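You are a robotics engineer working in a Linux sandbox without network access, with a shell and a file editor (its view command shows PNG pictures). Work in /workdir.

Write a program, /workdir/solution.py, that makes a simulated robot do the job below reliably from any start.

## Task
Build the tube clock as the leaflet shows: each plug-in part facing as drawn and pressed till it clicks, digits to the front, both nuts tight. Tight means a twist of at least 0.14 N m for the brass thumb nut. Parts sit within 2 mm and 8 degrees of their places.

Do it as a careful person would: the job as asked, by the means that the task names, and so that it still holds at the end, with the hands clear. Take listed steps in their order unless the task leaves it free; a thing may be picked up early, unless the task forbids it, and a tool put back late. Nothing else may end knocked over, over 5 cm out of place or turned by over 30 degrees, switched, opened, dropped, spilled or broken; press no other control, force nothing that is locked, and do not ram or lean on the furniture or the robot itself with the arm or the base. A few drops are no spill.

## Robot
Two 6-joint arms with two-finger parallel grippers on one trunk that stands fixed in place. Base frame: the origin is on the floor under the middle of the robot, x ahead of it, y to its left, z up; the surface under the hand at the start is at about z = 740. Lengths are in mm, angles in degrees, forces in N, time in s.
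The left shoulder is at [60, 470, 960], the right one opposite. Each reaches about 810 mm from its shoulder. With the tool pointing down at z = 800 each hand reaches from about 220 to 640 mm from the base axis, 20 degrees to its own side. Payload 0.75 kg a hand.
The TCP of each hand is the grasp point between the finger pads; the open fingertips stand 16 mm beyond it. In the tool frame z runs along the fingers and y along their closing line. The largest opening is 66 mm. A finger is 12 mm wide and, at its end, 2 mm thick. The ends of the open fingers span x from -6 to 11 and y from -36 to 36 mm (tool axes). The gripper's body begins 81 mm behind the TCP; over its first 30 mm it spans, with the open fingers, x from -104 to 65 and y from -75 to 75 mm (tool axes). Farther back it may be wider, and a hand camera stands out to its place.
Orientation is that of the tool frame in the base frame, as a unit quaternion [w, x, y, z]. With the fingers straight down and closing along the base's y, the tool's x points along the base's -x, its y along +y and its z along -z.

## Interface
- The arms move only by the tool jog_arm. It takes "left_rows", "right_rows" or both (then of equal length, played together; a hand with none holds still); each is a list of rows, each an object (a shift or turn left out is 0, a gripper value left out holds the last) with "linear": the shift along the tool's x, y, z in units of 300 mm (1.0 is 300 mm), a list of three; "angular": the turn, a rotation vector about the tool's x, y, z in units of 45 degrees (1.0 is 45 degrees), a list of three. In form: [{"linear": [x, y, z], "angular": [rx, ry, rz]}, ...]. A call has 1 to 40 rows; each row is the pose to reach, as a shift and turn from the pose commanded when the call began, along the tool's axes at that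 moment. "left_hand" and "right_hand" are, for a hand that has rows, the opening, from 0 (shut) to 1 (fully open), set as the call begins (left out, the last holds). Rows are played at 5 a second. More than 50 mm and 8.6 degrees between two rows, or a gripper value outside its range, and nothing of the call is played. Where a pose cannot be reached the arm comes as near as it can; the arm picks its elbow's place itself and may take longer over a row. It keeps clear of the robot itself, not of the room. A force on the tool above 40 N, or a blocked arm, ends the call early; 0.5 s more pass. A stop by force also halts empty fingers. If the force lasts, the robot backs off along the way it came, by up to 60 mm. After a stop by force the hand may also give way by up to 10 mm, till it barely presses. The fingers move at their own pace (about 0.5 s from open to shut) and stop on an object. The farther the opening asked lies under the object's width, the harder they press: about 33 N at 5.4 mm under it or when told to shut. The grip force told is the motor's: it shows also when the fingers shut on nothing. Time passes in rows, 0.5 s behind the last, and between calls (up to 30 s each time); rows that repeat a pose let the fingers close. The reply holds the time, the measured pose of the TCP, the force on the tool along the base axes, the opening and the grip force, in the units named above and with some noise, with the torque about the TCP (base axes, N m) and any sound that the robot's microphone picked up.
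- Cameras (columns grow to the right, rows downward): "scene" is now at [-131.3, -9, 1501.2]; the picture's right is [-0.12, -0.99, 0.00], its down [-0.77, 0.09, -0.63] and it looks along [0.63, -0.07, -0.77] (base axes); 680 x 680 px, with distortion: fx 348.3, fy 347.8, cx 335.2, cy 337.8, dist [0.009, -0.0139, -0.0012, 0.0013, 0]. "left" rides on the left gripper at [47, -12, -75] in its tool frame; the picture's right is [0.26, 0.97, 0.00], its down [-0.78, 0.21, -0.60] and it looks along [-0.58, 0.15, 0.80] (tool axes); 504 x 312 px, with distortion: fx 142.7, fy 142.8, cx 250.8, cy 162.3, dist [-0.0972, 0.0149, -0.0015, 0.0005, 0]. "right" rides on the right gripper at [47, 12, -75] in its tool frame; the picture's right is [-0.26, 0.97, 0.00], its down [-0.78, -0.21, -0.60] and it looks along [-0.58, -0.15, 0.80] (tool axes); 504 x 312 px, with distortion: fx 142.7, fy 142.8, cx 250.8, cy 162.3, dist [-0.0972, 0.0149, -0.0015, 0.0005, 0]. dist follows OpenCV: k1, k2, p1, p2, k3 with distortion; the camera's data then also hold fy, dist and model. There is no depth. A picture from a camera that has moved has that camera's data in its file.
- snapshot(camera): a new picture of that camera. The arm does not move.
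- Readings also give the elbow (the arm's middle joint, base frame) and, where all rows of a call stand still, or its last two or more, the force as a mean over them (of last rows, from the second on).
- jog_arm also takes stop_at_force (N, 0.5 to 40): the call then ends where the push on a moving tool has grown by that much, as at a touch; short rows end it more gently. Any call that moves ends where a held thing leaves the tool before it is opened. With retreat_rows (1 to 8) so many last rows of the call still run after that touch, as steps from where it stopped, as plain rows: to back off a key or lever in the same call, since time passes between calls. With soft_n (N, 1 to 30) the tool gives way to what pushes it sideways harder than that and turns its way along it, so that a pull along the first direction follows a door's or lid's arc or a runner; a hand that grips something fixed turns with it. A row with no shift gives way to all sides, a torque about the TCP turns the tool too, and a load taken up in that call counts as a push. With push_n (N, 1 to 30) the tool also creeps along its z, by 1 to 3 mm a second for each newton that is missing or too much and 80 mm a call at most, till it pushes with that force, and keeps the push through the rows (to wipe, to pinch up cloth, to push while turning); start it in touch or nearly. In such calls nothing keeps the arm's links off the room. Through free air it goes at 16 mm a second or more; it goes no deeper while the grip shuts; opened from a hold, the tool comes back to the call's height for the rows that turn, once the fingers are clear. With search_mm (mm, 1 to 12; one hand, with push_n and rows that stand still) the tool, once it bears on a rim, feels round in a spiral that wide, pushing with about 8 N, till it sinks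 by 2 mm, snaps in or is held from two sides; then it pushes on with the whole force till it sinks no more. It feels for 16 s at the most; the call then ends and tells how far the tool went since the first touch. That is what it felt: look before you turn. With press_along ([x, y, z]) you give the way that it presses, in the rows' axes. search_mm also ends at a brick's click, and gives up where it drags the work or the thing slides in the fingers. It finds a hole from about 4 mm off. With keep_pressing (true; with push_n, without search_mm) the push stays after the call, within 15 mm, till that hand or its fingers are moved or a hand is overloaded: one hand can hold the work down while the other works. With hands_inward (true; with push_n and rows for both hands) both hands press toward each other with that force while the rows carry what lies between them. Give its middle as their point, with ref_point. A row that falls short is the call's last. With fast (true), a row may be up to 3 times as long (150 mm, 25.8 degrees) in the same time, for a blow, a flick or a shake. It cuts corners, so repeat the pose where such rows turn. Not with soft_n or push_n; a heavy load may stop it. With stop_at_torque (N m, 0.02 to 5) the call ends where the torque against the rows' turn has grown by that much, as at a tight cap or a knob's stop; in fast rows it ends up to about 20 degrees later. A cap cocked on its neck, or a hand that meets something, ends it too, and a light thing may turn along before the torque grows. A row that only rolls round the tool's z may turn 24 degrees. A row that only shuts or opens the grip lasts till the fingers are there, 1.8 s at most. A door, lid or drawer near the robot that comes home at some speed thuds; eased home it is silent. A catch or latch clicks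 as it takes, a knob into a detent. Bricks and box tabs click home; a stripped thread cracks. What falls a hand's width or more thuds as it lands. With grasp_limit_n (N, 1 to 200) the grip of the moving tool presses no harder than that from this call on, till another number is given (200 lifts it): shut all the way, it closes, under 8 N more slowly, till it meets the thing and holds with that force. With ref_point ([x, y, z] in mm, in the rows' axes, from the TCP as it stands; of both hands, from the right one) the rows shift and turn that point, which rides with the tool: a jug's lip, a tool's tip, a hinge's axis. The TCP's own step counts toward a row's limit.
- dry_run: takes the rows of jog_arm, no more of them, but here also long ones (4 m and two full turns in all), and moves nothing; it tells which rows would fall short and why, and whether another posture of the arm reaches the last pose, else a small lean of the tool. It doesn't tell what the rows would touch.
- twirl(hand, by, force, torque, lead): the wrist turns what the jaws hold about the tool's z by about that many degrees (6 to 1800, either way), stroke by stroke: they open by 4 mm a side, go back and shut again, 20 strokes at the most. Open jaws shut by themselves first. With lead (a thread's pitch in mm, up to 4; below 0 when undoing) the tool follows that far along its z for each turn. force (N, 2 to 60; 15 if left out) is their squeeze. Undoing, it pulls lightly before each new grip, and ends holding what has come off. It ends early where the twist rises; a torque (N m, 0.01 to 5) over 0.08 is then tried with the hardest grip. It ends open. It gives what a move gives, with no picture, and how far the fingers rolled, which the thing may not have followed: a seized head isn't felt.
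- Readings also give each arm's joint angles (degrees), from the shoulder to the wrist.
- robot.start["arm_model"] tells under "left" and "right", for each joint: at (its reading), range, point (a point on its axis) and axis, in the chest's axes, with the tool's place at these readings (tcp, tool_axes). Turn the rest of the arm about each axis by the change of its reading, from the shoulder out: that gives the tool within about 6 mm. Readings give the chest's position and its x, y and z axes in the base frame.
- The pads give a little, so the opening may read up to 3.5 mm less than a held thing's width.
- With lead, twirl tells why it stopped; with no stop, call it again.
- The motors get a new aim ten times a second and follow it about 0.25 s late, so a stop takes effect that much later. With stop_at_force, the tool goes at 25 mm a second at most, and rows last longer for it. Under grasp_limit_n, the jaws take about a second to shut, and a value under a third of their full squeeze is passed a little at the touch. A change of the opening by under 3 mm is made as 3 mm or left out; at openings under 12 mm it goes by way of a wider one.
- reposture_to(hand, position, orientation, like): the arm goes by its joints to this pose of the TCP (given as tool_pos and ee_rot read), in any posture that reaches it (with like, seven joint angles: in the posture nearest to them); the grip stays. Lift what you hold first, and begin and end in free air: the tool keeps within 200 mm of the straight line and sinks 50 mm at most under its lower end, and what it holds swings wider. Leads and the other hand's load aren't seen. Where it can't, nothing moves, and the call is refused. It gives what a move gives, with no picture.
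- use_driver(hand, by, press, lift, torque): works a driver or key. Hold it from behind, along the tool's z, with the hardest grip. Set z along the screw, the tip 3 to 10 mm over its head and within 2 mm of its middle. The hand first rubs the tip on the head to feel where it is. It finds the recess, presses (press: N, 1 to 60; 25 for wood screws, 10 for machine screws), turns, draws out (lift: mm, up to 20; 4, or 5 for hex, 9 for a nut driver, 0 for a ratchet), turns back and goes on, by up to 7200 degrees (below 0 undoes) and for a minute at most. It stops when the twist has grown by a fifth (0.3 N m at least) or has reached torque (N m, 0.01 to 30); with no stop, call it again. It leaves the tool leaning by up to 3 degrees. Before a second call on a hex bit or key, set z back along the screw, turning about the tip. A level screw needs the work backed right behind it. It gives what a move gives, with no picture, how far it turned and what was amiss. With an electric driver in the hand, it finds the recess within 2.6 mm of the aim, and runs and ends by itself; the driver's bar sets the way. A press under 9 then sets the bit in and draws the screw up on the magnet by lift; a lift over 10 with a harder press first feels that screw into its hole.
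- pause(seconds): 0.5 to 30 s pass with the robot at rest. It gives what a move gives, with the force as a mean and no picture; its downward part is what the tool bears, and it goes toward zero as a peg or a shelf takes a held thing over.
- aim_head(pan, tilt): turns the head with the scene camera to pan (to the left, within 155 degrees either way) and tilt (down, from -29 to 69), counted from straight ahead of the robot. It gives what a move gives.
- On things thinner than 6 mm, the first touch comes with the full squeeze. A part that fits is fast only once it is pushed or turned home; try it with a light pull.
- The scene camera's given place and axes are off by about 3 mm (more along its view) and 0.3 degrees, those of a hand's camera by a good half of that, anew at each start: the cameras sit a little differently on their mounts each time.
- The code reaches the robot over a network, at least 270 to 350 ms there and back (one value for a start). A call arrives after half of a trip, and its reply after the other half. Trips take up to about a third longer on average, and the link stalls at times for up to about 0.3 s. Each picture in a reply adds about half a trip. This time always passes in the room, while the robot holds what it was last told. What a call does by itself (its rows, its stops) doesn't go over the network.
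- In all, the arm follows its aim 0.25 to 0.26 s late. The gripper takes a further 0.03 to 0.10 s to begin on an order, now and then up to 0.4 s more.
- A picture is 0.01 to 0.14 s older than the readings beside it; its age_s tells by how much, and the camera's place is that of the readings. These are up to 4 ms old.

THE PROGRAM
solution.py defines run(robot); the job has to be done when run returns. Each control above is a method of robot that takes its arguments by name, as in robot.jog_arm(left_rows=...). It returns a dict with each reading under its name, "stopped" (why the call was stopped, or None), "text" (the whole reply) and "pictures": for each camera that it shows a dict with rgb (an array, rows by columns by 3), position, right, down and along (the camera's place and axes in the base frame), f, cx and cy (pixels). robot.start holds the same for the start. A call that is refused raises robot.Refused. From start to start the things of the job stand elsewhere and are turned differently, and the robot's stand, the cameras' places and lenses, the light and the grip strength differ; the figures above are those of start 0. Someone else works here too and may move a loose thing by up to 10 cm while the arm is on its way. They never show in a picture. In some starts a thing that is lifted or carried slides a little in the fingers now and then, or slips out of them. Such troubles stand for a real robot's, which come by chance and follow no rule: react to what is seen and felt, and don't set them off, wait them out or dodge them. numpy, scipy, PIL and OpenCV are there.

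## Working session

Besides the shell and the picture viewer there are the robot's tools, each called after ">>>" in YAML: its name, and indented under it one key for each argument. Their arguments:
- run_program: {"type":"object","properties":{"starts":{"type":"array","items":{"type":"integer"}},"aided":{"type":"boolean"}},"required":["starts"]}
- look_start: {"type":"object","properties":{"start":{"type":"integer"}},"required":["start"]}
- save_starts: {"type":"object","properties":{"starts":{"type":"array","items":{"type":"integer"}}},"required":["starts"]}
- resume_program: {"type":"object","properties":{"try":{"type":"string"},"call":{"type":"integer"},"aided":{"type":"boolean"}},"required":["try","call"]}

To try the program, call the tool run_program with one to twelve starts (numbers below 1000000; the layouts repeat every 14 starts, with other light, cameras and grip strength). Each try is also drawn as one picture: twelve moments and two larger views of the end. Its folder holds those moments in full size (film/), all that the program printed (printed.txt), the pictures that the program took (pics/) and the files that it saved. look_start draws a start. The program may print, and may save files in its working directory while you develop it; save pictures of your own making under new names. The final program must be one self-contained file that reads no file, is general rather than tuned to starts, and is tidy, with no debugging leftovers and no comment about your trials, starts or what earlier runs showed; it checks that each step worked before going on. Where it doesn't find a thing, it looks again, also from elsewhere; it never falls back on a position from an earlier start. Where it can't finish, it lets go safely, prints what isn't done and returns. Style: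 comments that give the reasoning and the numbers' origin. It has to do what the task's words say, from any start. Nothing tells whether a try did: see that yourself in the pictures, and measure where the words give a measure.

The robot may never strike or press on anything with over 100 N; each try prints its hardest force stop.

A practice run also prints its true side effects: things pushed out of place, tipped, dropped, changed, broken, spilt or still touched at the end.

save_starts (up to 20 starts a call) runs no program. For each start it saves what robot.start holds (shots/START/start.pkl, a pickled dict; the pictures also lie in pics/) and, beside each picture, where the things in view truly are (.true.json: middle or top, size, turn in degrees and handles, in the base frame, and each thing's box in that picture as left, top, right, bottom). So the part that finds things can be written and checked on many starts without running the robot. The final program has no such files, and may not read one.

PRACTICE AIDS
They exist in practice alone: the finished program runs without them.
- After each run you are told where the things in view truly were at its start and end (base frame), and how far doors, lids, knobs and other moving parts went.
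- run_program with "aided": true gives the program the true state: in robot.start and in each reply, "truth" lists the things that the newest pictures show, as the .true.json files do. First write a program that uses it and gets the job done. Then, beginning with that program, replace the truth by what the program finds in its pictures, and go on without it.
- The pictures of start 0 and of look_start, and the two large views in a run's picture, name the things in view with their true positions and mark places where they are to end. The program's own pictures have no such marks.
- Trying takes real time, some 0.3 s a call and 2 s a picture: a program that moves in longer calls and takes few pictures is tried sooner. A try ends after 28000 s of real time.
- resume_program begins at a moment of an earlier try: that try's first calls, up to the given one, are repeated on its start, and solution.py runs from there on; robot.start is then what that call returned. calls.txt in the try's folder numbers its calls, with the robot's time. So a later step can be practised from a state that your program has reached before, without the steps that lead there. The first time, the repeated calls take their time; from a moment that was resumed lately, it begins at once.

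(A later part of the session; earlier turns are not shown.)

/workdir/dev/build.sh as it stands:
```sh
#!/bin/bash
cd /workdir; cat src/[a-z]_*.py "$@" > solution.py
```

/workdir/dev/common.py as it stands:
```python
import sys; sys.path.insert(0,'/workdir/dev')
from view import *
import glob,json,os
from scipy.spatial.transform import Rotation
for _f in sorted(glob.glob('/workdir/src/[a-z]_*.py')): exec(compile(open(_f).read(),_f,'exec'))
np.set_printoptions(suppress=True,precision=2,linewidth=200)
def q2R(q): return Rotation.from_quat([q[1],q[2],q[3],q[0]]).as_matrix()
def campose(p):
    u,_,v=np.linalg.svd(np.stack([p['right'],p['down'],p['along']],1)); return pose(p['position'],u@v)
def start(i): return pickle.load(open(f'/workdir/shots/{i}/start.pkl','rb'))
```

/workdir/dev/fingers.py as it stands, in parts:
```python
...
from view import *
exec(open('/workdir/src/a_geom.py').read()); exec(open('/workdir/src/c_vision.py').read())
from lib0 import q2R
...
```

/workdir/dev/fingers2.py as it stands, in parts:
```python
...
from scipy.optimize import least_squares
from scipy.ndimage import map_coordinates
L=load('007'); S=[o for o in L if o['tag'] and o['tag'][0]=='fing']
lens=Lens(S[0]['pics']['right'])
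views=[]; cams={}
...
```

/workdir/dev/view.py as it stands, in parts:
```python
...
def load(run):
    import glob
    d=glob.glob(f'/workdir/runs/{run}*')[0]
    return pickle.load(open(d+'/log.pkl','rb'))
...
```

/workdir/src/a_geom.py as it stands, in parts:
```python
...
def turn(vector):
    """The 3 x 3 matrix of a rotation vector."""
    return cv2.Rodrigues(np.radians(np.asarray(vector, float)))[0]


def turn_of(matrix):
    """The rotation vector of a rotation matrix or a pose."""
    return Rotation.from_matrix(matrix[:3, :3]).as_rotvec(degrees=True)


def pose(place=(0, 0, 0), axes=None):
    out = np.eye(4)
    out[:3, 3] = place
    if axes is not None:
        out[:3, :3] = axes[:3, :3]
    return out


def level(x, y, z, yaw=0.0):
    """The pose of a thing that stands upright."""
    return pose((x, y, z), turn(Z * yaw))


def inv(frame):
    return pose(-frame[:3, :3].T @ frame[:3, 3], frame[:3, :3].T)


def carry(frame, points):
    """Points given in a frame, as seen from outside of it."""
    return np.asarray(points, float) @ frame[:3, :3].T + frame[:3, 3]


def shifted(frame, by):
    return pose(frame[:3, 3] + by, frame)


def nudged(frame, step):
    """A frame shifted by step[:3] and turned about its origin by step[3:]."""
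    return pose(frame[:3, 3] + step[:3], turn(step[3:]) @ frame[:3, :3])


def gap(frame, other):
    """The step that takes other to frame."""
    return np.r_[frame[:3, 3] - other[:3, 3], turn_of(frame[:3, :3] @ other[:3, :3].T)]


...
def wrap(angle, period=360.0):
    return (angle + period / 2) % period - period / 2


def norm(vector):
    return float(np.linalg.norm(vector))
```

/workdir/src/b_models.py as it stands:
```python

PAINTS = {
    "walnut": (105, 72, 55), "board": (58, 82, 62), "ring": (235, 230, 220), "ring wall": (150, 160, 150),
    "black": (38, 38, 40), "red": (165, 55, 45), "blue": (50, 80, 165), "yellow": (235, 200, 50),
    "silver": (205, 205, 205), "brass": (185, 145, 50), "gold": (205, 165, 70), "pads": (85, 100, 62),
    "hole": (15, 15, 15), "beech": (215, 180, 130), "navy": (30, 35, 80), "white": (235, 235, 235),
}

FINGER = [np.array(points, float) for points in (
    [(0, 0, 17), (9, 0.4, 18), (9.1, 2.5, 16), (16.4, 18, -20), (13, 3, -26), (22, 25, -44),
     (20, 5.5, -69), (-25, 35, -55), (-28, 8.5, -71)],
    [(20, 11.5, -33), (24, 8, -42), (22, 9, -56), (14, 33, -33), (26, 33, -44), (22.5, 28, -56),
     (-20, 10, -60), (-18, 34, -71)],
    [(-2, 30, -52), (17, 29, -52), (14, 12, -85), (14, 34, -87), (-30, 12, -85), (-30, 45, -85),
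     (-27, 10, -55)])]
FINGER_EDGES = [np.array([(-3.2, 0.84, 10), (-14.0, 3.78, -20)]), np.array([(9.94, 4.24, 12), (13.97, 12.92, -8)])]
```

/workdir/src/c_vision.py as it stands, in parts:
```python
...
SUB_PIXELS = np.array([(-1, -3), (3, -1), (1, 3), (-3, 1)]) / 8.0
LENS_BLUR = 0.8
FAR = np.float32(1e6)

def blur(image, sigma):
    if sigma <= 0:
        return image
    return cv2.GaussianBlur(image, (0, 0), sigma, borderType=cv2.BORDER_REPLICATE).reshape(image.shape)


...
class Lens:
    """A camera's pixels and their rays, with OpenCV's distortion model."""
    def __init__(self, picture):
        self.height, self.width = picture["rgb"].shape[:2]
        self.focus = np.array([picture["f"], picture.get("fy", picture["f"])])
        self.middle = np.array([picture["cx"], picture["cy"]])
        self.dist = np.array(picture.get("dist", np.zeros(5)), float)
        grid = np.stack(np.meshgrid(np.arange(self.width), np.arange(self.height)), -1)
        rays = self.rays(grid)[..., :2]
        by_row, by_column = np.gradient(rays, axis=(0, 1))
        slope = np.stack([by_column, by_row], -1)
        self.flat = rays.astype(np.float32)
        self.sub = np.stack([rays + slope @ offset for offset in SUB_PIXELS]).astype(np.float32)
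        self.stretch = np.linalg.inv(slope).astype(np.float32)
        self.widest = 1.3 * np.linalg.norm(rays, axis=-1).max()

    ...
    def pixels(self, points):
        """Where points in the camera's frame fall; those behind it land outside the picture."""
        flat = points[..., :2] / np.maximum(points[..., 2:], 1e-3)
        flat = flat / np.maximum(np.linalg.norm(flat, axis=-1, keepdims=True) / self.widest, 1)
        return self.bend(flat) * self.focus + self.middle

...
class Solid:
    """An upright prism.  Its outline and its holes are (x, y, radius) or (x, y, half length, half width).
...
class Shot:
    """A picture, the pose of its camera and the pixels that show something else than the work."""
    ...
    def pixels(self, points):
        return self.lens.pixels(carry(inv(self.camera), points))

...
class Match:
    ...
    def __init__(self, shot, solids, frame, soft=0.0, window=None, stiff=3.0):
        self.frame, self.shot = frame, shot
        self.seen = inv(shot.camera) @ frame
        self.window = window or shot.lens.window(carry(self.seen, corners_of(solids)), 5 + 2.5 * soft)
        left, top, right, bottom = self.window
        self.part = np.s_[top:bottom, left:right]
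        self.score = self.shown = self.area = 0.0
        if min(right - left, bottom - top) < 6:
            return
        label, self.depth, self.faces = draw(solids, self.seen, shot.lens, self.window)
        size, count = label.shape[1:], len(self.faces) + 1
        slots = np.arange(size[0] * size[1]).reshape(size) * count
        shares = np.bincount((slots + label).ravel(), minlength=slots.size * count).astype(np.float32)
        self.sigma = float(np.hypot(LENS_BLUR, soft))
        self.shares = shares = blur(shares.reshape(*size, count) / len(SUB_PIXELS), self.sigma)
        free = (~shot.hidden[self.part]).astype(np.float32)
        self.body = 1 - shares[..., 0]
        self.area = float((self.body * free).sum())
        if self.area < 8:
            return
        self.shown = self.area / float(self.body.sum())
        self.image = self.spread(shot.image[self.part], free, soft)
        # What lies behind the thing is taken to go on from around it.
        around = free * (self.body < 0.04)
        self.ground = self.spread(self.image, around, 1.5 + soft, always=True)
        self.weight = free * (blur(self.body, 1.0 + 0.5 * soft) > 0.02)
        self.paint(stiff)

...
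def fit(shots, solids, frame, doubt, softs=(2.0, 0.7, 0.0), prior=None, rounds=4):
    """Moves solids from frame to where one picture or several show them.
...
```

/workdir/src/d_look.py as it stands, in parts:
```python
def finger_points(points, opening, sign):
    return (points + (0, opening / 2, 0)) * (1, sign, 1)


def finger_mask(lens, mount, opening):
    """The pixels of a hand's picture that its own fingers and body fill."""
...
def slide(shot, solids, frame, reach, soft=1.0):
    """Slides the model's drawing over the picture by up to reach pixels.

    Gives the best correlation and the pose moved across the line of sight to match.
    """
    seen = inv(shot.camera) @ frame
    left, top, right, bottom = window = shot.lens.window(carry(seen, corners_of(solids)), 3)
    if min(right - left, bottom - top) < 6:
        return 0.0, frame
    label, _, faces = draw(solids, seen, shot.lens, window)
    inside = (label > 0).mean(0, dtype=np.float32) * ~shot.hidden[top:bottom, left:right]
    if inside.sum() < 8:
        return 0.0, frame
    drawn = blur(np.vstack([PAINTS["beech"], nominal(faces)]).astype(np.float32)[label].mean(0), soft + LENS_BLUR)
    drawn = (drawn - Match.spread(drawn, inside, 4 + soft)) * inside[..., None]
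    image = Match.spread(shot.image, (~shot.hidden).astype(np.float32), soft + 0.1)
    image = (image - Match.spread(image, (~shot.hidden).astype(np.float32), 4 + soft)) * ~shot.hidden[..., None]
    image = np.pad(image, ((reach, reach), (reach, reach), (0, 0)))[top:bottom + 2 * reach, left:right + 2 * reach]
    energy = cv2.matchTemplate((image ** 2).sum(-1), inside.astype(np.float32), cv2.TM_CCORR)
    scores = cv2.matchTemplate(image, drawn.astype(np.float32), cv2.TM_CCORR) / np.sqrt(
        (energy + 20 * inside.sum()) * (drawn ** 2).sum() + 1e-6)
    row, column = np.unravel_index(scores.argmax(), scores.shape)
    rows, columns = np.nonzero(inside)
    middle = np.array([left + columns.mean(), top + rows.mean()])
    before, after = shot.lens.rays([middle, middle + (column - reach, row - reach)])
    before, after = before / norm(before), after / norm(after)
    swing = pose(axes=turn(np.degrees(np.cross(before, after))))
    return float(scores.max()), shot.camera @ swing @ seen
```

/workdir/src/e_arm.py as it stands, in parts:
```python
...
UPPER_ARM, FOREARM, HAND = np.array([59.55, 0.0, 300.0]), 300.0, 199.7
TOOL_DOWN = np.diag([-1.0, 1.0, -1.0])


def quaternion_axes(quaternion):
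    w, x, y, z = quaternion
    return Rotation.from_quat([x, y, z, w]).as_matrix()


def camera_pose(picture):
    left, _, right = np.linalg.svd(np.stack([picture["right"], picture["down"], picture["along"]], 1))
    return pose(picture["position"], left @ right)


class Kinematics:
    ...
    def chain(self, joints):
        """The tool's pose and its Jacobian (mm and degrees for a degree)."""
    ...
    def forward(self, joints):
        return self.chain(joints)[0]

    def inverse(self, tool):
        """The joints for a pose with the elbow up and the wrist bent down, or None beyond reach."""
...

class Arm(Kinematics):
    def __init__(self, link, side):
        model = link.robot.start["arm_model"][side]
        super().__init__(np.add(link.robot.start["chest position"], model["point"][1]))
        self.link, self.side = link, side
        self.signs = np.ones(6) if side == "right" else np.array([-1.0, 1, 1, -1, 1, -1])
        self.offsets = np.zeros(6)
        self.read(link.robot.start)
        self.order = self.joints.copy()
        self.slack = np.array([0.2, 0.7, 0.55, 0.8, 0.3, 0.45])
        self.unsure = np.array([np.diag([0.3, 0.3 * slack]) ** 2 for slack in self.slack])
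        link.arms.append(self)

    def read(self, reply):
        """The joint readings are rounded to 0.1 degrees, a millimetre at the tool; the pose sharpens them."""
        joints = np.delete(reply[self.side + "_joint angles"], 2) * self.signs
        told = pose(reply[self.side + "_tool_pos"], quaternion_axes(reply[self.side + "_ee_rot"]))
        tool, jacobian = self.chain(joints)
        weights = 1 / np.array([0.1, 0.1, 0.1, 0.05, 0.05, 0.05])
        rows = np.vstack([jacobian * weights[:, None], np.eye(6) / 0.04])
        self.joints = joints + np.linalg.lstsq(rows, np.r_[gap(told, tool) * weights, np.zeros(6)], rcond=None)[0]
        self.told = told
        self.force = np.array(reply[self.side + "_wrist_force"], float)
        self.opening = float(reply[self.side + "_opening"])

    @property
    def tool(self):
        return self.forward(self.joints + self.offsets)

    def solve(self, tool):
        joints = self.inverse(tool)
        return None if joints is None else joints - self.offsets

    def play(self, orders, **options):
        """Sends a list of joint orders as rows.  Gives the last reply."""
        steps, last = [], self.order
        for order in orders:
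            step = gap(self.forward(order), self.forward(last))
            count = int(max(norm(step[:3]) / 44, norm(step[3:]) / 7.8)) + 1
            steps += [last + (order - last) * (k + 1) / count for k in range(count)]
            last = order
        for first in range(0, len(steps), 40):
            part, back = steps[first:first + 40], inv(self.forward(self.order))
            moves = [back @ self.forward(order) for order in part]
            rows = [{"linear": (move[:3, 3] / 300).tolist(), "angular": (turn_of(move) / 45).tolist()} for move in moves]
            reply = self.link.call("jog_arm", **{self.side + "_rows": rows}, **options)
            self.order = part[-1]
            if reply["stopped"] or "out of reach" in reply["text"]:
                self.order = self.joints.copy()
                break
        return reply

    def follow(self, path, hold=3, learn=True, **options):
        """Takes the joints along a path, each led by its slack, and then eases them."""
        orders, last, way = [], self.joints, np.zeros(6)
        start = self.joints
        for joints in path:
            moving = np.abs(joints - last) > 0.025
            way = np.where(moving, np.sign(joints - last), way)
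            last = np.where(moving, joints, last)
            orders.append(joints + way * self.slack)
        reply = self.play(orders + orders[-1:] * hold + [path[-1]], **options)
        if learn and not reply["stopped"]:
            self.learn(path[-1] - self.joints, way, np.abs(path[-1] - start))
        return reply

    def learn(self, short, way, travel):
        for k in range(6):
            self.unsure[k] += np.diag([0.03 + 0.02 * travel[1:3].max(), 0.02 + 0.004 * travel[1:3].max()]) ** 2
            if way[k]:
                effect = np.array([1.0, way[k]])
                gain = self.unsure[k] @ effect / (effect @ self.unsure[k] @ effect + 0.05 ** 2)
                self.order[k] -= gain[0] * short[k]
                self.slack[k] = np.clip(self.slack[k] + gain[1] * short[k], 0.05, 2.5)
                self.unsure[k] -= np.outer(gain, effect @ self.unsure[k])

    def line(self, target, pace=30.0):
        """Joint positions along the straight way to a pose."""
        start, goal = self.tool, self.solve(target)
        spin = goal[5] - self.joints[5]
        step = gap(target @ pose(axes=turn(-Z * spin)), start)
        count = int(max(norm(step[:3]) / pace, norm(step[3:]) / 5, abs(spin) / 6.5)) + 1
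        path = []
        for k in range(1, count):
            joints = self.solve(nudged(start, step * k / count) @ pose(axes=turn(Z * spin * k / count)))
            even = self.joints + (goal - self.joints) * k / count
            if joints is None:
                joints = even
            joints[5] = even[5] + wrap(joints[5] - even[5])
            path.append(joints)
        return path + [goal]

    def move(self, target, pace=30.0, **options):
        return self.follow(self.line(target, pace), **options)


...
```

```bash
cd /workdir; python - <<'EOF'
s=open('src/e_arm.py').read()
head=s[:s.index('class Arm(Kinematics):')]
head=head.replace('''def camera_pose(picture):''','''def heading_vector(heading):
    return turn(Z * heading)[:, 0]


def heading_of(vector):
    return float(np.degrees(np.arctan2(vector[1], vector[0])))


def pointing(heading, lean=0.0, toward=None):
    """Tool axes with the camera on the near side as one looks along heading, and the fingers
    leaning from straight down toward that heading or another one."""
    way = heading_vector(heading if toward is None else toward)
    return turn(np.cross(way, Z) * lean) @ turn(Z * heading) @ TOOL_DOWN


def camera_pose(picture):''')
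body='''class Arm(Kinematics):
    """An arm with its camera.  Poses are those of the real fingers, not the ones that the motors tell."""

    def __init__(self, link, side):
        start = link.robot.start
        super().__init__(np.add(start["chest position"], start["arm_model"][side]["point"][1]))
        self.link, self.side = link, side
        self.signs = np.ones(6) if side == "right" else np.array([-1.0, 1, 1, -1, 1, -1])
        self.offsets, self.bend = np.zeros(6), np.eye(4)
        self.read(start)
        self.order = self.joints.copy()
        self.slack = SLACK.copy()
        self.unsure = np.array([np.diag([0.3, 0.2 * slack]) ** 2 for slack in SLACK])
        self.lens = Lens(start["pictures"][side])
        self.told_mount = inv(self.forward(self.joints)) @ camera_pose(start["pictures"][side])
        self.mount = self.told_mount.copy()
        self.brightest = np.zeros((self.lens.height, self.lens.width), np.float32)
        self.views = []
        link.arms.append(self)

    def read(self, reply):
        """The joint readings are rounded to 0.1 degrees, a millimetre at the tool; the pose sharpens them."""
        joints = np.delete(reply[self.side + "_joint angles"], 2) * self.signs
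        told = pose(reply[self.side + "_tool_pos"], quaternion_axes(reply[self.side + "_ee_rot"]))
        tool, jacobian = self.chain(joints)
        weights = 1 / np.array([0.1, 0.1, 0.1, 0.05, 0.05, 0.05])
        rows = np.vstack([jacobian * weights[:, None], np.eye(6) / 0.04])
        self.joints = joints + np.linalg.lstsq(rows, np.r_[gap(told, tool) * weights, np.zeros(6)], rcond=None)[0]
        self.force = np.array(reply[self.side + "_wrist_force"], float)
        self.torque = np.array(reply[self.side + "_torque"], float)
        self.opening = float(reply[self.side + "_opening"])

    def tool_at(self, joints):
        return self.forward(joints + self.offsets) @ self.bend

    @property
    def tool(self):
        return self.tool_at(self.joints)

    def solve(self, tool):
        joints = self.inverse(tool @ inv(self.bend))
        return None if joints is None else joints - self.offsets

    def leeway(self, tool):
        """By how many degrees the joints stay inside their ranges at this pose; below 0 it is out of reach."""
        joints = self.solve(tool)
        return -90.0 if joints is None else float(np.minimum(joints - LOWEST, HIGHEST - joints).min())

    def outward(self, point):
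        return heading_of(point - self.shoulder)

    def play(self, orders, **options):
        """Sends a list of joint orders as rows.  Gives the last reply."""
        steps, last = [], self.order
        for order in orders:
            step = gap(self.forward(order), self.forward(last))
            count = int(max(norm(step[:3]) / 44, norm(step[3:]) / 7.8)) + 1
            steps += [last + (order - last) * (k + 1) / count for k in range(count)]
            last = order
        for first in range(0, len(steps), 40):
            part, back = steps[first:first + 40], inv(self.forward(self.order))
            moves = [back @ self.forward(order) for order in part]
            rows = [{"linear": (move[:3, 3] / 300).tolist(), "angular": (turn_of(move) / 45).tolist()} for move in moves]
            reply = self.link.call("jog_arm", **{self.side + "_rows": rows}, **options)
            self.order = part[-1]
            if reply["stopped"] or "out of reach" in reply["text"]:
                self.lose_track()
                reply["short"] = True
                break
        return reply

    def lose_track(self):
        """After a stop, or a call that feels its own way, the robot goes on from about where it stands."""
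        self.order = self.joints.copy()
        self.unsure[:, 0, 0] += 0.6 ** 2

    def follow(self, path, hold=2, **options):
        """Takes the joints along a path, each led by its slack, and then eases them."""
        orders, last, way = [], self.joints, np.zeros(6)
        start = self.joints
        for joints in path:
            moving = np.abs(joints - last) > SCATTER / 2
            way = np.where(moving, np.sign(joints - last), way)
            last = np.where(moving, joints, last)
            orders.append(joints + way * self.slack)
        reply = self.play(orders + orders[-1:] * hold + [path[-1]], **options)
        if "short" not in reply:
            self.learn(path[-1] - self.joints, way, np.abs(path[-1] - start).max())
        return reply

    def learn(self, short, way, travel):
        """A Kalman step for each joint's sag and slack, from how far it fell short."""
        for k in range(6):
            self.unsure[k] += np.diag([0.015 + 0.015 * min(travel, 30), 0.001 * min(travel, 30)]) ** 2
            if way[k]:
                effect = np.array([1.0, way[k]])
                gain = self.unsure[k] @ effect / (effect @ self.unsure[k] @ effect + SCATTER[k] ** 2)
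                self.order[k] -= gain[0] * short[k]
                self.slack[k] = np.clip(self.slack[k] + gain[1] * short[k], SLACK[k] / 2, SLACK[k] * 2)
                self.unsure[k] -= np.outer(gain, effect @ self.unsure[k])

    def line(self, target, pace=30.0, first=None):
        """Joint positions along the straight way to a pose."""
        first = self.joints if first is None else first
        start, goal = self.tool_at(first), self.solve(target)
        spin = goal[5] - first[5]
        step = gap(target @ pose(axes=turn(-Z * spin)), start)
        count = int(max(norm(step[:3]) / pace, norm(step[3:]) / 5, abs(spin) / 6.5)) + 1
        path = []
        for k in range(1, count):
            joints = self.solve(nudged(start, step * k / count) @ pose(axes=turn(Z * spin * k / count)))
            even = first + (goal - first) * k / count
            if joints is None or (np.minimum(joints - LOWEST, HIGHEST - joints)[:5] < 0).any():
                joints = even
            joints[5] = even[5] + wrap(joints[5] - even[5])
            path.append(joints)
        return path + [goal]

    def move(self, *targets, pace=30.0, **options):
        path = [self.joints]
        for target in targets:
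            path += self.line(target, pace, path[-1])
        return self.follow(path[1:], **options)

    def settle(self, target, within=0.6, tries=4):
        """Moves to a pose again and again until the readings have the fingers there; height counts half."""
        for _ in range(tries):
            miss = gap(target, self.tool)
            if norm(miss[:3] * (1, 1, 0.5)) < within and norm(miss[3:]) < 0.7:
                break
            self.move(target, pace=12)

    def grip(self, opening, **options):
        return self.play([self.order] * 3, **{self.side + "_hand": opening / WIDEST}, **options)

    def look(self):
        picture = self.link.call("snapshot", camera=self.side)["pictures"][self.side]
        # The joints creep; the picture's data tell where they had got to.
        flange, jacobian = self.chain(self.joints)
        self.joints = self.joints + np.linalg.lstsq(
            jacobian, gap(camera_pose(picture) @ inv(self.told_mount), flange), rcond=1e-3)[0]
        if self.opening > WIDEST - 0.5:
            self.brightest = np.maximum(self.brightest, picture["rgb"].mean(2, dtype=np.float32))
        return Shot(picture["rgb"], self.lens, self.tool @ self.mount, finger_mask(self.lens, self.mount, self.opening))


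class Link:
    def __init__(self, robot):
        self.robot, self.arms = robot, []

    def call(self, name, **arguments):
        reply = getattr(self.robot, name)(**arguments)
        if "left_tool_pos" in reply:
            for arm in self.arms:
                arm.read(reply)
        return reply

'''
head=head.replace('''TOOL_DOWN = np.diag([-1.0, 1.0, -1.0])
''','''TOOL_DOWN = np.diag([-1.0, 1.0, -1.0])
WIDEST = 66.0
# The joints' ranges from the same model, less a few degrees; the wrist is kept bent, off its singular line.
LOWEST, HIGHEST = np.array([-120.0, -60, 14, -110, 6, -170]), np.array([120.0, 68, 150, 110, 122, 170])
# Friction: a joint stays put until its order leads by SLACK degrees, and then stops within SCATTER.
SLACK = np.array([0.11, 0.8, 0.32, 0.2, 0.12, 0.12])
SCATTER = np.array([0.06, 0.07, 0.11, 0.1, 0.14, 0.14])
''')
open('src/e_arm.py','w').write(head+body)

s=open('src/c_vision.py').read()
s=s.replace('LENS_BLUR = 0.8\n','').replace('np.hypot(LENS_BLUR, soft)','np.hypot(shot.lens.blur, soft)').replace("        self.widest = 1.3","        self.blur = 0.8\n        self.widest = 1.3")
open('src/c_vision.py','w').write(s)
s=open('src/d_look.py').read()
s=s.replace('soft + LENS_BLUR','soft + shot.lens.blur')
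s+='''

def find_mount(lens, grey, mount):
    """Shifts a camera's mount until the open fingers' straight edges fall where the picture shows them."""
    grey, given = blur(grey, 0.7), mount
    for reach in (7, 4, 2.5):
        steps, rows, misses = np.arange(-reach, reach, 0.1), [np.eye(3) * 0.2], [0.2 * gap(given, mount)[:3]]
        for (tip, root), outside in FINGER_EDGES:
            for sign in (1, -1):
                points = finger_points(np.linspace(tip, root, 14), WIDEST, sign)
                at, *others = (lens.pixels(carry(inv(shifted(mount, by)), points)) for by in (0 * X, X, Y, Z))
                across = (at[-1] - at[0])[::-1] * (1, -1) / norm(at[-1] - at[0])
                across *= np.sign(across @ (np.multiply(outside, (sign, 1))))
                spots = at[:, None] + steps[:, None] * across
                beyond, before = (map_coordinates(grey, (spots + k * across).T[::-1]).T for k in (0.7, -0.7))
                rise = beyond - before
                found = (rise.max(1) > 8) & (rise.argmax(1) % (len(steps) - 1) > 0)
                if found.sum() > 5:
                    for half in np.array_split(np.flatnonzero(found), 2):
                        rows.append([[(other - at)[half].mean(0) @ across for other in others]])
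                        misses.append([np.median(steps[rise.argmax(1)[half]])])
        mount = shifted(mount, np.linalg.lstsq(np.vstack(rows), np.concatenate(misses), rcond=None)[0])
    return mount

'''
open('src/d_look.py','w').write(s)
s=open('src/a_geom.py').read()
s=s.replace('from scipy.spatial','from scipy.ndimage import map_coordinates\nfrom scipy.optimize import least_squares\nfrom scipy.spatial')
open('src/a_geom.py','w').write(s)
s=open('src/b_models.py').read()
s=s[:s.index('FINGER_EDGES')]+'''FINGER_EDGES = [(np.array([(-3.2, 0.84, 10), (-14.0, 3.78, -20)]), (-1, 0)),
                (np.array([(9.94, 4.24, 12), (13.97, 12.92, -8)]), (0, -1))]

'''
s=s.replace('"white": (235, 235, 235),','"white": (235, 235, 235),\n    "lead": (220, 215, 205),')
open('src/b_models.py','w').write(s)
EOF
cat > src/cc_things.py <<'EOF'

TABLE = 740.0
BOARD, RING_Y, ROW_Y, STUD = 12.0, -14.27, 17.36, (98.87, 4.11)
RINGS = (-74.53, -48.24, -13.06, 13.06, 48.24, 74.53)


def base_model():
    solids = [Solid((0, 0, 110, 34.76), 0, 10.2, "walnut"), Solid((0, 0, 105.9, 32), 10.2, BOARD, "board")]
    for x in RINGS:
        at = (x, RING_Y)
        solids += [Solid((*at, 12.02), 19.3, 19.6, "ring", holes=[(*at, 11.06)]),
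                   Solid((*at, 12.02), BOARD, 19.3, "ring", "ring wall", [(*at, 11.06)], "ring"),
                   Solid((*at, 11.16), BOARD, 18.2, "lead", "ring wall", [(*at, 8.68)]),
                   Solid((*at, 5.8), BOARD, BOARD + 0.1, "pads", holes=[(*at, 4.2)])]
    for x, inside, paint in ((-55.18, (18.81, 8.47), "black"), (-1.47, (15.73, 9.76), "red"),
                             (40.81, (10.73, 9.7), "blue"), (70.68, (6.76,), "black")):
        solids.append(Solid((x, ROW_Y, *np.add(inside, 1.69)), BOARD, 15.6, paint, holes=[(x, ROW_Y, *inside)]))
    solids += [Solid(mark, BOARD, BOARD + 0.1, paint) for mark, paint in (
        ((-69.49, ROW_Y, 2.8), "white"), ((-8.6, ROW_Y, 6.25, 6.25), "yellow"), ((38.22, ROW_Y, 6.27), "silver"))]
    for side in (1, -1):
        stud = (side * STUD[0], STUD[1], 2.15)
        solids += [Solid(stud, BOARD, 38, "brass"), Solid(stud, 38, 48.9, "gold")]
    return solids


BASE = base_model()

EOF
cat > src/f_calib.py <<'EOF'

def view_pose(arm, point, distance, spin=0.0, lean=0.0, toward=0.0):
    """A tool pose that has the point in the free upper half of the hand's picture.

    spin and toward count from the line that leads out from the shoulder.  The tool leans out
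    farther where the arm would not reach otherwise.
    """
    out = arm.outward(point)
    sight = np.array([-0.12, -np.sign(arm.mount[1, 3]) * 0.08, 1.0])
    for more in range(0, 60, 4):
        axes = turn(np.cross(heading_vector(out), Z) * more) @ pointing(out + spin, lean, out + toward)
        tool = pose(point - axes @ (sight * distance + arm.mount[:3, 3]), axes)
        if arm.leeway(tool) > 2:
            return tool
    return None


def calibrate(arm, anchors):
    """Finds the joints' zero errors from views of the base, which stands flat on the table.

    Each view is (joints, the base as the camera saw it, its information matrix, a number for the
    place where the base stood).  anchors holds a guess (x, y, yaw) and its doubt for each place.
    """
    places = sorted({view[3] for view in arm.views})
    doubts = np.r_[1.5, 1.5, 1.5, 3, 3, 3, 1, 1, 1, 0.2, 0.2, 0.2, np.concatenate([anchors[k][1] for k in places])]
    guess = np.r_[np.zeros(12), np.concatenate([anchors[k][0] for k in places])]
    floor = np.diag([0.4, 0.4, 0.4, 0.3, 0.3, 0.1]) ** 2
    whiten = [np.linalg.inv(np.linalg.cholesky(4 * np.linalg.inv(view[2]) + floor)) for view in arm.views]

    def misses(scaled):
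        values = guess + scaled * doubts
        arm.offsets, arm.bend = values[:6], pose(values[6:9], turn(values[9:12]))
        stood = {k: level(x, y, TABLE, yaw) for k, (x, y, yaw) in zip(places, values[12:].reshape(-1, 3))}
        out = [white @ gap(arm.tool_at(joints) @ arm.mount @ seen, stood[place])
               for (joints, seen, _, place), white in zip(arm.views, whiten)]
        return np.r_[np.concatenate(out), scaled]

    answer = least_squares(misses, np.zeros(len(guess)), loss="soft_l1", f_scale=2, max_nfev=15)
    misses(answer.x)
    return dict(zip(places, (guess + answer.x * doubts)[12:].reshape(-1, 3))), answer.fun[:-len(guess)].reshape(-1, 6)

EOF
cat > dev/h.py <<'EOF'

import pickle, os, sys
np.set_printoptions(suppress=True,precision=2,linewidth=200)
_out=open('out.txt','w')
def say(*a): print(*[round(float(x),2) if isinstance(x,(float,np.floating)) else x for x in a],file=_out,flush=True)
SHOTS=[]; TRUTH={}; NCALL=[0]
_call=Link.call
def _logged(self,name,**kw):
    r=_call(self,name,**kw); NCALL[0]+=1
    if r.get('truth'):
        tr=r['truth']['things'] if isinstance(r['truth'],dict) else r['truth']
        TRUTH['last']=tr
    extra=[l for l in r['text'].split('\n') if l.split(':')[0] not in r and 'joints allow' not in l and l.strip()]
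    if name!='snapshot' and (extra or r['stopped']): say('   call',NCALL[0],name,r['stopped'],extra)
    return r
Link.call=_logged
_look=Arm.look
def _look2(self,tag=None):
    s=_look(self); s.n=len(SHOTS)
    SHOTS.append(dict(tag=tag,side=self.side,rgb=s.image.astype(np.uint8),camera=s.camera,joints=self.joints.copy(),opening=self.opening,mount=self.mount.copy(),blur=self.lens.blur,call=NCALL[0],truth=TRUTH.get('last')))
    return s
Arm.look=_look2
def dump(link=None,extra=None):
    pickle.dump(SHOTS,open('log.pkl','wb'))
    if link: save(link,extra)
def save(link,extra=None):
    r=link.robot; link.robot=None
    pickle.dump(([{k:v for k,v in a.__dict__.items() if k not in('link','lens')}|{'lens':a.lens.__dict__} for a in link.arms],extra),open(f'state{NCALL[0]}.pkl','wb')); link.robot=r; say('saved at call',NCALL[0])
def restore(robot,run,call):
    import glob
    arms,extra=pickle.load(open(glob.glob(f'/workdir/runs/{run}*/state{call}.pkl')[0],'rb')); link=Link(robot); NCALL[0]=call
    for d in arms:
        a=Arm.__new__(Arm); a.__dict__.update(d); a.link=link; l=Lens.__new__(Lens); l.__dict__.update(d['lens']); a.lens=l; link.arms.append(a)
    return link,extra
def truth_of(robot,start=None):
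    t=robot.start['truth']; return t['things'] if isinstance(t,dict) else t
EOF
cat > dev/e4.py <<'EOF'
def run(robot):
    link=Link(robot); L=Arm(link,'left'); R=Arm(link,'right')
    T=truth_of(robot); b=[t for t in T if t['name']=='clock base'][0]
    anchors={0:(np.r_[b['centre'][:2],b['yaw']],np.array([.5,.5,.5]))}
    park={'left':pose((300,430,960),pointing(0)),'right':pose((300,-430,960),pointing(0))}
    L.move(park['left']); R.move(park['right'])
    for A in (R,L):
        for i,(dist,spin,lean,toward,dx) in enumerate([(230,0,0,0,0),(190,50,0,0,0),(190,-50,0,0,0),(190,0,30,0,0),(190,90,25,90,0),(190,-90,25,-90,0),(170,30,25,-70,40),(170,-30,25,70,-40),(170,120,0,0,0),(170,-120,0,0,0)]):
            B=level(*anchors[0][0][:2],TABLE,anchors[0][0][2])
            P=view_pose(A,carry(B,(dx,0,15)),dist,spin,lean,toward)
            if P is None: continue
            A.move(P); e=gap(A.tool,P); sh=A.look('cal')
            s,F=slide(sh,BASE,B,30,1.5); m=fit(sh,BASE,F,[10,10,10,5,5,5],(3,1.5,.7,0),rounds=5)
            say(A.side,i,P[:3,3],'err',e,'score',s,m.score,m.shown,gap(m.frame,B))
            if m.score>.6: A.views.append((A.joints.copy(),inv(sh.camera)@m.frame,m.sure,0))
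            if i in (2,9):
                old=A.mount; A.mount=find_mount(A.lens,A.brightest,A.told_mount); say('mount',A.told_mount[:3,3],A.mount[:3,3])
                t=time.time(); pl,res=calibrate(A,anchors); say(pl,A.offsets,gap(A.bend,np.eye(4)),time.time()-t); say(res)
        for k in range(4):
            P=pose((330,-40,860),pointing(A.outward(np.array([330,-40,0])))) if A is R else pose((330,60,860),pointing(-60))
            P=nudged(P,np.r_[np.random.default_rng(k).normal(size=3)*4,0,0,0])
            for j in range(3): A.move(P); say('settle',gap(A.tool,P),A.slack)
        A.move(park[A.side])
    dump(link,T)
EOF
dev/build.sh /workdir/dev/h.py /workdir/dev/e4.py; ls src; python -c "
import json,pickle
exec(open('solution.py').read().replace(\"open('out.txt','w')\",'sys.stdout'))
for i in (0,3,5):
  s=pickle.load(open(f'shots/{i}/start.pkl','rb'))
  class R: start=s
  l=Link(R)
  for side in ('left','right'):
    a=Arm(l,side); print(a.told_mount[:3,3],find_mount(a.lens,s['pictures'][side]['rgb'].mean(2).astype('f4'),a.told_mount)[:3,3])
"; grep -n "glob" dev/common.py
```

```text
a_geom.py
b_models.py
c_vision.py
cc_things.py
d_look.py
e_arm.py
f_calib.py
[ 46.93 -12.79 -75.81] [ 48.36 -12.11 -75.34]
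[ 48.21  12.36 -75.81] [ 47.22  11.48 -75.22]
[ 47.48 -12.31 -75.91] [ 47.51 -12.81 -75.9 ]
[ 45.94  13.04 -75.82] [ 48.43  12.42 -77.32]
[ 47.1  -12.18 -75.82] [ 43.91 -12.76 -73.24]
[ 45.96  12.14 -75.73] [ 47.16  12.91 -73.14]
3:import glob,json,os
5:for _f in sorted(glob.glob('/workdir/src/[a-z]_*.py')): exec(compile(open(_f).read(),_f,'exec'))
```

```bash
cd /workdir/src; mv a_geom.py 10_geom.py; mv c_vision.py 20_vision.py; cat b_models.py cc_things.py > 30_things.py; rm b_models.py cc_things.py; mv d_look.py 40_look.py; mv e_arm.py 50_arm.py; mv f_calib.py 60_calib.py; cd ..; sed -i 's/\[a-z\]_\*/[0-9]*/' dev/common.py dev/build.sh; cat dev/build.sh; dev/build.sh /workdir/dev/h.py /workdir/dev/e4.py
```

```text
#!/bin/bash
cd /workdir; cat src/[0-9]*.py "$@" > solution.py
```

>>> run_program:
  starts: [3]
  aided: true

```text
start 3: the program ran to its end; ended at 189 s after 68 calls; force stops 0; side effects: none; picture: runs/011_start3/film.png
truly, at the start (base frame, mm): clock base middle [342.0, 34.0, 764.0], turned -97.0 degrees; gold cover plate middle [581.0, -183.0, 753.0], turned -87.0 degrees; black sleeve middle [531.0, -321.0, 749.0], turned -61.0 degrees; black sleeve middle [402.0, -107.0, 749.0], turned -158.0 degrees; controller chip middle [601.0, -464.0, 744.0], turned -64.0 degrees; red power module middle [513.0, -164.0, 748.0], turned 82.0 degrees; blue timer module middle [401.0, -186.0, 746.0], turned -144.0 degrees; brass thumb nut middle [591.0, -337.0, 746.0], turned -116.0 degrees; brass thumb nut middle [668.0, -280.0, 746.0], turned -100.0 degrees; digit tube middle [472.0, 145.0, 778.0], turned -83.0 degrees; digit tube middle [471.0, 99.0, 778.0], turned -105.0 degrees; digit tube middle [470.0, 53.0, 778.0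], turned -66.0 degrees; digit tube middle [524.0, 144.0, 778.0], turned -96.0 degrees; digit tube middle [523.0, 98.0, 778.0], turned -79.0 degrees; digit tube middle [522.0, 52.0, 778.0], turned -119.0 degrees; tube rack middle [497.0, 99.0, 748.0], turned -91.0 degrees
truly, at the end (base frame, mm): clock base middle [342.0, 34.0, 764.0], turned -97.0 degrees; gold cover plate middle [581.0, -183.0, 753.0], turned -87.0 degrees; black sleeve middle [531.0, -321.0, 749.0], turned -61.0 degrees; black sleeve middle [402.0, -107.0, 749.0], turned -158.0 degrees; controller chip middle [601.0, -464.0, 744.0], turned -64.0 degrees; red power module middle [513.0, -164.0, 748.0], turned 82.0 degrees; blue timer module middle [401.0, -186.0, 746.0], turned -144.0 degrees; brass thumb nut middle [591.0, -337.0, 746.0], turned -116.0 degrees; brass thumb nut middle [668.0, -280.0, 746.0], turned -100.0 degrees; digit tube middle [472.0, 145.0, 778.0], turned -83.0 degrees; digit tube middle [471.0, 99.0, 778.0], turned -105.0 degrees; digit tube middle [470.0, 53.0, 778.0], turned -66.0 degrees; digit tube middle [524.0, 144.0, 778.0], turned -96.0 degrees; digit tube middle [523.0, 98.0, 778.0], turned -79.0 degrees; digit tube middle [522.0, 52.0, 778.0], turned -119.0 degrees; key switch middle [483.0, -501.0, 748.0], turned -81.0 degrees
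```

```bash
cd /workdir; cat runs/011*/out.txt
```

```text
right 0 [341.    43.2  910.09] err [ -1.89  -1.59 -11.07  -1.57   0.2    0.49] score 0.62 0.86 1.0 [ 5.05 -1.03 -0.27 -0.89 -1.28 -3.95]
right 1 [331.77  54.87 869.18] err [ 1.37  0.08 -2.19 -0.01  0.12 -0.27] score 0.55 0.86 1.0 [ 2.47 -1.2   0.25 -1.07 -1.05 -4.12]
right 2 [364.33  40.45 869.18] err [-0.09 -1.36 -6.09 -0.59  0.33  0.05] score 0.5 0.87 0.96 [ 3.92  0.01 -0.43 -1.15 -0.31 -4.1 ]
mount [ 45.94  13.04 -75.82] [ 48.43  12.44 -77.47]
{0: array([342.14,  34.28, -97.06])} [-0.31 -0.39  1.    1.32 -0.58 -4.23] [-1.11  0.48  0.11 -0.11 -0.33 -0.02] 0.31
[[ 1.19 -0.26 -0.82 -0.04 -0.7   0.41]
 [-0.05  0.06  0.19 -0.58  0.88 -0.58]
 [-0.9   0.68  0.56 -0.84  1.46  0.14]]
right 3 [322.95   5.62 865.27] err [-1.19 -0.09  4.07  0.36 -0.54  0.36] score 0.83 0.85 1.0 [-0.6   1.55 -0.58  0.14  0.22  0.29]
right 4 [361.88  19.71 867.82] err [ 1.96  1.29  6.34  0.73 -0.06 -0.3 ] score 0.76 0.89 1.0 [-0.9   0.49  0.23 -0.99 -1.25  0.1 ]
right 5 [322.12  48.29 867.82] err [-0.39  0.89  1.21 -0.17  0.07  0.03] score 0.8 0.9 1.0 [ 1.37  0.53  1.51 -0.08  0.34 -0.01]
right 6 [298.52  29.59 836.32] err [  0.03  -3.39 -11.04  -0.91   0.06  -0.03] score 0.76 0.88 1.0 [ 1.43  0.68  2.13  0.42 -0.14  0.35]
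right 7 [393.31  55.79 837.89] err [-0.93 -0.27 -2.65 -0.01  0.5  -0.13] score 0.83 0.86 1.0 [-2.41  1.38 -0.34 -0.57 -0.09  0.02]
right 8 [313.99  32.46 847.53] err [-0.79  0.58  1.54 -0.04 -0.23  0.16] score 0.79 0.78 1.0 [ 0.19  0.18  0.59 -0.55  0.58  0.15]
right 9 [357.34  10.51 847.53] err [ 0.98  1.95  5.12  0.76 -0.05 -0.12] score 0.83 0.88 0.98 [-0.84  0.48 -0.1  -0.41  0.87 -0.03]
mount [ 45.94  13.04 -75.82] [ 48.48  12.42 -77.66]
{0: array([342.5 ,  35.03, -96.47])} [-0.56  0.    0.71  1.74 -0.7  -5.04] [-1.58  0.85 -1.87 -0.09 -0.18 -0.02] 0.69
[[ 0.78  0.41 -1.4   0.14  0.17  0.15]
 [-0.03 -0.23 -0.81 -0.3   1.53 -0.6 ]
 [-0.39  0.35  0.04 -0.24  2.82  0.28]
 [ 0.33  0.45 -0.81 -0.09  0.75 -0.22]
 [ 0.79  0.04  1.43 -1.47 -3.72 -0.35]
 [ 0.75  0.06  0.61 -0.59  3.35 -0.07]
 [ 0.09  0.09  1.45  0.23  1.    1.3 ]
 [-1.36  0.48 -0.51 -0.58  0.06 -0.56]
 [ 0.23 -0.56  0.63 -1.08  2.23  1.06]
 [-1.32  0.15 -0.16 -0.22  3.39 -0.52]]
settle [-1.32 -1.19 -1.6  -0.38  0.15  0.18] [0.07 0.6  0.18 0.1  0.07 0.16]
settle [-0.25  0.24 -1.01  0.03 -0.11 -0.05] [0.07 0.6  0.22 0.13 0.07 0.13]
settle [ 0.08 -0.51 -0.66 -0.04 -0.04 -0.04] [0.07 0.6  0.25 0.14 0.1  0.13]
settle [ 0.97  0.42  6.58  0.37 -0.31 -0.02] [0.09 0.85 0.23 0.14 0.06 0.13]
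settle [ 0.1  -0.96 -0.29 -0.08  0.01 -0.04] [0.1  0.87 0.19 0.15 0.06 0.13]
settle [ 0.06 -0.96 -1.08 -0.17 -0.04  0.01] [0.1  0.87 0.21 0.15 0.06 0.13]
settle [ 0.77  0.3  -0.38  0.05  0.04 -0.07] [0.09 0.9  0.23 0.14 0.06 0.13]
settle [ 0.12 -0.18  0.61 -0.1  -0.09 -0.14] [0.08 0.89 0.24 0.12 0.06 0.13]
settle [-0.89 -0.84 -1.06 -0.13  0.14 -0.19] [0.08 0.89 0.22 0.11 0.06 0.14]
settle [ 0.87  0.25  1.12  0.06 -0.12  0.13] [0.08 0.89 0.23 0.1  0.06 0.14]
settle [-0.23  0.42  0.33  0.03 -0.1   0.13] [0.07 0.89 0.23 0.11 0.06 0.14]
settle [-0.22  0.43  0.51  0.04 -0.1   0.13] [0.08 0.89 0.23 0.11 0.06 0.14]
left 0 [347.68  14.   909.09] err [ 1.45 -0.53 -3.11  0.46  0.41  0.21] score 0.66 0.86 0.97 [-9.5  -4.69  4.6  -2.16  3.63  0.55]
left 1 [366.13  28.08 869.09] err [ 0.98 -1.02 -0.8  -0.13  0.04  0.04] score 0.47 0.81 1.0 [-7.15 -4.26  6.18 -2.24  3.04  0.99]
left 2 [331.98  11.27 869.09] err [ 0.21  0.68 -3.4   0.18  0.25  0.01] score 0.74 0.85 1.0 [-6.78 -2.74  3.88 -1.85  2.85  0.96]
mount [ 47.48 -12.31 -75.91] [ 47.46 -12.82 -75.84]
{0: array([342.03,  34.  , -97.06])} [-1.36  0.67 -0.25  3.72 -0.15 -1.24] [-0.33  0.23  0.1  -0.05 -0.1  -0.01] 0.25
[[ 0.2  -0.08 -0.47 -0.23  1.25  0.38]
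 [-0.24 -0.14  0.13  0.03  0.18  0.39]
 [-0.06  0.23  0.34  0.11 -0.43 -0.85]]
left 3 [320.59  62.7  866.2 ] err [-0.52 -0.23  3.91 -0.29 -0.06  0.15] score 0.79 0.86 1.0 [-1.68 -1.58  2.29 -0.12  0.53 -0.47]
left 4 [321.55  17.93 868.89] err [ 0.22  1.37 -0.65  0.3  -0.1  -0.17] score 0.82 0.84 1.0 [ 0.85 -0.89  0.87 -0.23 -0.45 -0.34]
left 5 [362.45  50.07 868.89] err [-0.37 -1.14 -1.9  -0.19  0.11  0.04] score 0.79 0.87 1.0 [-1.12  1.09 -0.98  0.27 -1.03  0.17]
left 6 [385.44  10.49 838.68] err [ 0.72 -0.28  1.67 -0.16 -0.08  0.21] score 0.83 0.82 1.0 [-1.47  0.86 -0.33  0.23 -0.1   0.18]
left 7 [311.1   35.94 838.03] err [ 0.78  0.63 -1.05  0.36 -0.28 -0.1 ] score 0.78 0.88 0.99 [-0.89 -1.48  1.45 -0.2   0.42 -0.54]
left 8 [355.02  57.73 849.16] err [-1.29 -0.64 -0.68 -0.27  0.39  0.03] score 0.84 0.82 1.0 [-0.29 -0.09  0.11 -0.15  0.15 -0.12]
left 9 [314.94  33.41 849.16] err [-0.61  2.43 -0.81  0.56 -0.09 -0.2 ] score 0.78 0.75 1.0 [ 0.04  0.11  1.1  -0.21 -0.67 -0.04]
mount [ 47.48 -12.31 -75.91] [ 47.51 -12.82 -75.92]
{0: array([341.71,  34.53, -97.08])} [-1.03  1.08 -0.77  3.18  0.33 -0.75] [-0.24  0.13 -0.65 -0.14 -0.17 -0.  ] 0.4
[[-0.73  0.67 -1.22 -0.14  2.39 -0.12]
 [-0.36  0.69 -0.33  0.43  1.59  0.48]
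 [ 0.14  0.62 -0.92  0.11  1.11 -0.73]
 [ 0.36 -2.51  3.78  0.27  2.39 -1.18]
 [ 0.94  0.72 -0.62  0.6   0.65  0.01]
 [-0.82  0.12 -0.45 -0.63 -1.54  1.22]
 [-0.69  1.65  0.4  -0.1   0.78  1.14]
 [-0.64 -0.79  0.74  0.37  2.56 -1.51]
 [-0.25 -0.57 -0.02 -0.11  2.03 -0.23]
 [ 0.72 -0.25  1.31 -0.73  0.2   0.71]]
settle [-0.03 -0.66 -0.8  -0.29  0.02  0.25] [0.11 0.67 0.29 0.1  0.08 0.09]
settle [ 0.49  0.05  1.13  0.   -0.02 -0.11] [0.11 0.67 0.25 0.1  0.06 0.06]
settle [-0.09 -0.43  1.2  -0.05  0.05 -0.05] [0.11 0.69 0.27 0.1  0.09 0.07]
settle [-0.8  -0.11 -0.23  0.22  0.22 -0.14] [0.12 0.72 0.3  0.11 0.12 0.06]
settle [-0.42  0.19 -0.89  0.16 -0.05 -0.05] [0.13 0.73 0.29 0.1  0.12 0.06]
settle [ 0.47 -0.59  0.11 -0.16 -0.22 -0.17] [0.13 0.73 0.3  0.12 0.12 0.06]
settle [ 0.69  1.09  2.18 -0.17  0.1  -0.19] [0.18 0.8  0.32 0.1  0.1  0.1 ]
settle [ 0.39  0.67  0.05 -0.05  0.16 -0.11] [0.19 0.8  0.32 0.12 0.11 0.13]
settle [ 0.21  0.4   0.09  0.1  -0.09 -0.1 ] [0.19 0.8  0.32 0.11 0.11 0.13]
settle [ 0.11  0.44 -0.41  0.17  0.22 -0.02] [0.19 0.8  0.31 0.1  0.08 0.12]
settle [-0.15 -0.76 -0.53  0.02 -0.17  0.11] [0.18 0.81 0.32 0.1  0.07 0.1 ]
settle [-1.01 -0.99 -0.12 -0.06  0.07 -0.02] [0.19 0.81 0.32 0.1  0.07 0.1 ]
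saved at call 68
```

```bash
cd /workdir; cat > src/55_room.py <<'EOF'

# ----------------------------------------------------------------------------
# Keeping clear.  The hand is a cloud of points and each thing an upright box.
# ----------------------------------------------------------------------------


def box_points(low, high, spacing):
    """Points on the faces of a box."""
    lines = [np.linspace(a, b, int((b - a) / spacing) + 2) for a, b in zip(low, high)]
    grid = np.stack(np.meshgrid(*lines), -1).reshape(-1, 3)
    return grid[((grid == low) | (grid == high)).any(1)]


# The body as the robot's description gives it, drawn on to the wrist, and the camera's housing.
BODY_POINTS = np.vstack([box_points((-104, -75, -111), (65, 75, -81), 20), box_points((-50, -50, -230), (65, 50, -111), 30),
                         box_points((30, -35, -100), (72, 35, -62), 18)])
# One finger, from its 2 mm end back to the slide: the corners of its section at each depth.
FINGER_POINTS = np.array([(x, y, z) for z in (16, 12, 8, 3, -3, -10, -20, -32, -45, -60)
                          for x in np.linspace(-2 - 0.36 * (16 - z), 10 + 0.2 * (16 - z), 4)
                          for y in (0.1 * (16 - z), 2.5 + 0.44 * (16 - z))])


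def hand_points(opening):
    return np.vstack([finger_points(FINGER_POINTS, opening, 1), finger_points(FINGER_POINTS, opening, -1), BODY_POINTS])


def room_around(points, boxes):
    """The least distance from points to boxes, each (pose of its foot, half length, half width, height)."""
    least = np.inf
    for frame, length, width, height in boxes:
        out = np.abs(carry(inv(frame), points) - Z * height / 2) - (length, width, height / 2)
        least = min(least, (np.linalg.norm(np.maximum(out, 0), axis=1) + np.minimum(out.max(1), 0)).min())
    return float(least)


def raised(arm, tool, by):
    """The pose so much higher, drawn in toward the shoulder as far as the arm's reach asks."""
    for back in range(0, 200, 5):
        higher = shifted(tool, Z * by - heading_vector(arm.outward(tool[:3, 3])) * back)
        if arm.leeway(higher) > 0:
            return higher
    return tool


def travel(arm, target, boxes, load=None, margin=22.0, **options):
    """Takes the hand to a pose by the lowest way that keeps it and its load (points in the tool's frame) clear.

    The margin is twice what the soft joints sag on a long move.
    """
    points = hand_points(arm.opening) if load is None else np.vstack([hand_points(arm.opening), load])

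    def room(tool):
        cloud = carry(tool, points)
        return min(room_around(cloud, boxes), cloud[:, 2].min() - TABLE)

    start, best = arm.tool, None
    lower = min(start[2, 3], target[2, 3])
    for rise in range(0, 281, 20):
        ends = [raised(arm, tool, max(lower + rise - tool[2, 3], 0)) for tool in (start, target)]
        least = min(room(arm.tool_at(joints)) for joints in [arm.solve(ends[0])] + arm.line(ends[1], 20, arm.solve(ends[0]))
                    if joints is not None)
        if best is None or least > best[0] + 1:
            best = least, ends
        if least > margin:
            break
    over_start, over_target = best[1]
    if norm(gap(over_start, start)) > 1:
        arm.move(over_start, over_target, **options)
    else:
        arm.move(over_target, **options)
    if norm(gap(over_target, target)) > 1:
        arm.move(target, pace=20, **options)

EOF
cat >> dev/h.py <<'EOF'
def truth_boxes(T,skip=()):
    B=[(level(*t['centre'][:2],TABLE,t['yaw']),t['size'][0]/2,t['size'][1]/2,t['foot_top_z'][1]-TABLE) for t in T if t['name'] not in skip]
    return B+[(level(790,0,TABLE),100,900,230)]
EOF
cat > dev/e5.py <<'EOF'
def run(robot):
    link,T=restore(robot,'011',68); L,R=link.arms
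    T=T+[dict(name='round buzzer',centre=[660,-221,746],size=[12,12,12],yaw=159,foot_top_z=[740,752])]
    boxes=truth_boxes(T); boxes[-1]=(level(800,0,TABLE),100,900,230)
    park={'left':pose((300,430,960),pointing(0)),'right':pose((300,-430,960),pointing(0))}
    rng=np.random.default_rng(1)
    def views(A,name,point,n,dist,lean=(15,45),spins=None):
        point=np.array(point,float); out=[]; cands=[]
        for k in range(1500):
            o=A.outward(point); spin=rng.uniform(-150,150); ax=pointing(o+spin,rng.uniform(*lean),o+spin+rng.uniform(-70,70))
            d=rng.uniform(*dist); sight=np.array([rng.uniform(-.3,.05),-np.sign(A.mount[1,3])*.08+rng.uniform(-.1,.1),1]); sight/=norm(sight)
            P=pose(point-ax@(sight*d+A.mount[:3,3]),ax)
            if A.leeway(P)<3: continue
            c=carry(P,hand_points(66))
            if min(room_around(c,boxes),c[:,2].min()-TABLE)<12: continue
            cands.append((P,ax@sight,d))
            if len(cands)>120: break
        for k in range(min(n,len(cands))):
            out.append(max(cands,key=lambda c:min([norm(c[1]-o[1]) for o in out]+[.6])-c[2]/400))
        out.sort(key=lambda c:A.solve(c[0])[5])
        for P,s,d in out:
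            travel(A,P,boxes); A.look(name); say(name,len(SHOTS)-1,s,d,gap(A.tool,P))
    g=lambda n,i=0:[t for t in T if t['name']==n][i]
    B=level(342,34,740,-97)
    for n,i in (('controller chip',0),('red power module',0),('blue timer module',0),('round buzzer',0),('black sleeve',1),('brass thumb nut',0)):
        views(R,n,g(n,i)['centre'],6,(70,130))
    Pl=level(581,-183,754,-87)
    for dx in (70,0,-70): views(R,'plate',carry(Pl,(dx,0,0)),3,(90,170))
    views(R,'base',carry(B,(60,0,15)),5,(100,150)); views(R,'base',carry(B,(0,0,15)),3,(130,170))
    travel(R,park['right'],boxes)
    views(L,'base',carry(B,(-60,0,15)),6,(100,150)); views(L,'base',carry(B,(0,0,15)),4,(130,170))
    for i in (0,2): views(L,'tube',g('digit tube',i)['centre'],4,(90,160),(25,70))
    views(L,'rack',(497,99,770),4,(130,200),(10,60))
    travel(L,park['left'],boxes)
    dump(link,T)
EOF
dev/build.sh /workdir/dev/h.py /workdir/dev/e5.py
```

```text
(no output)
```

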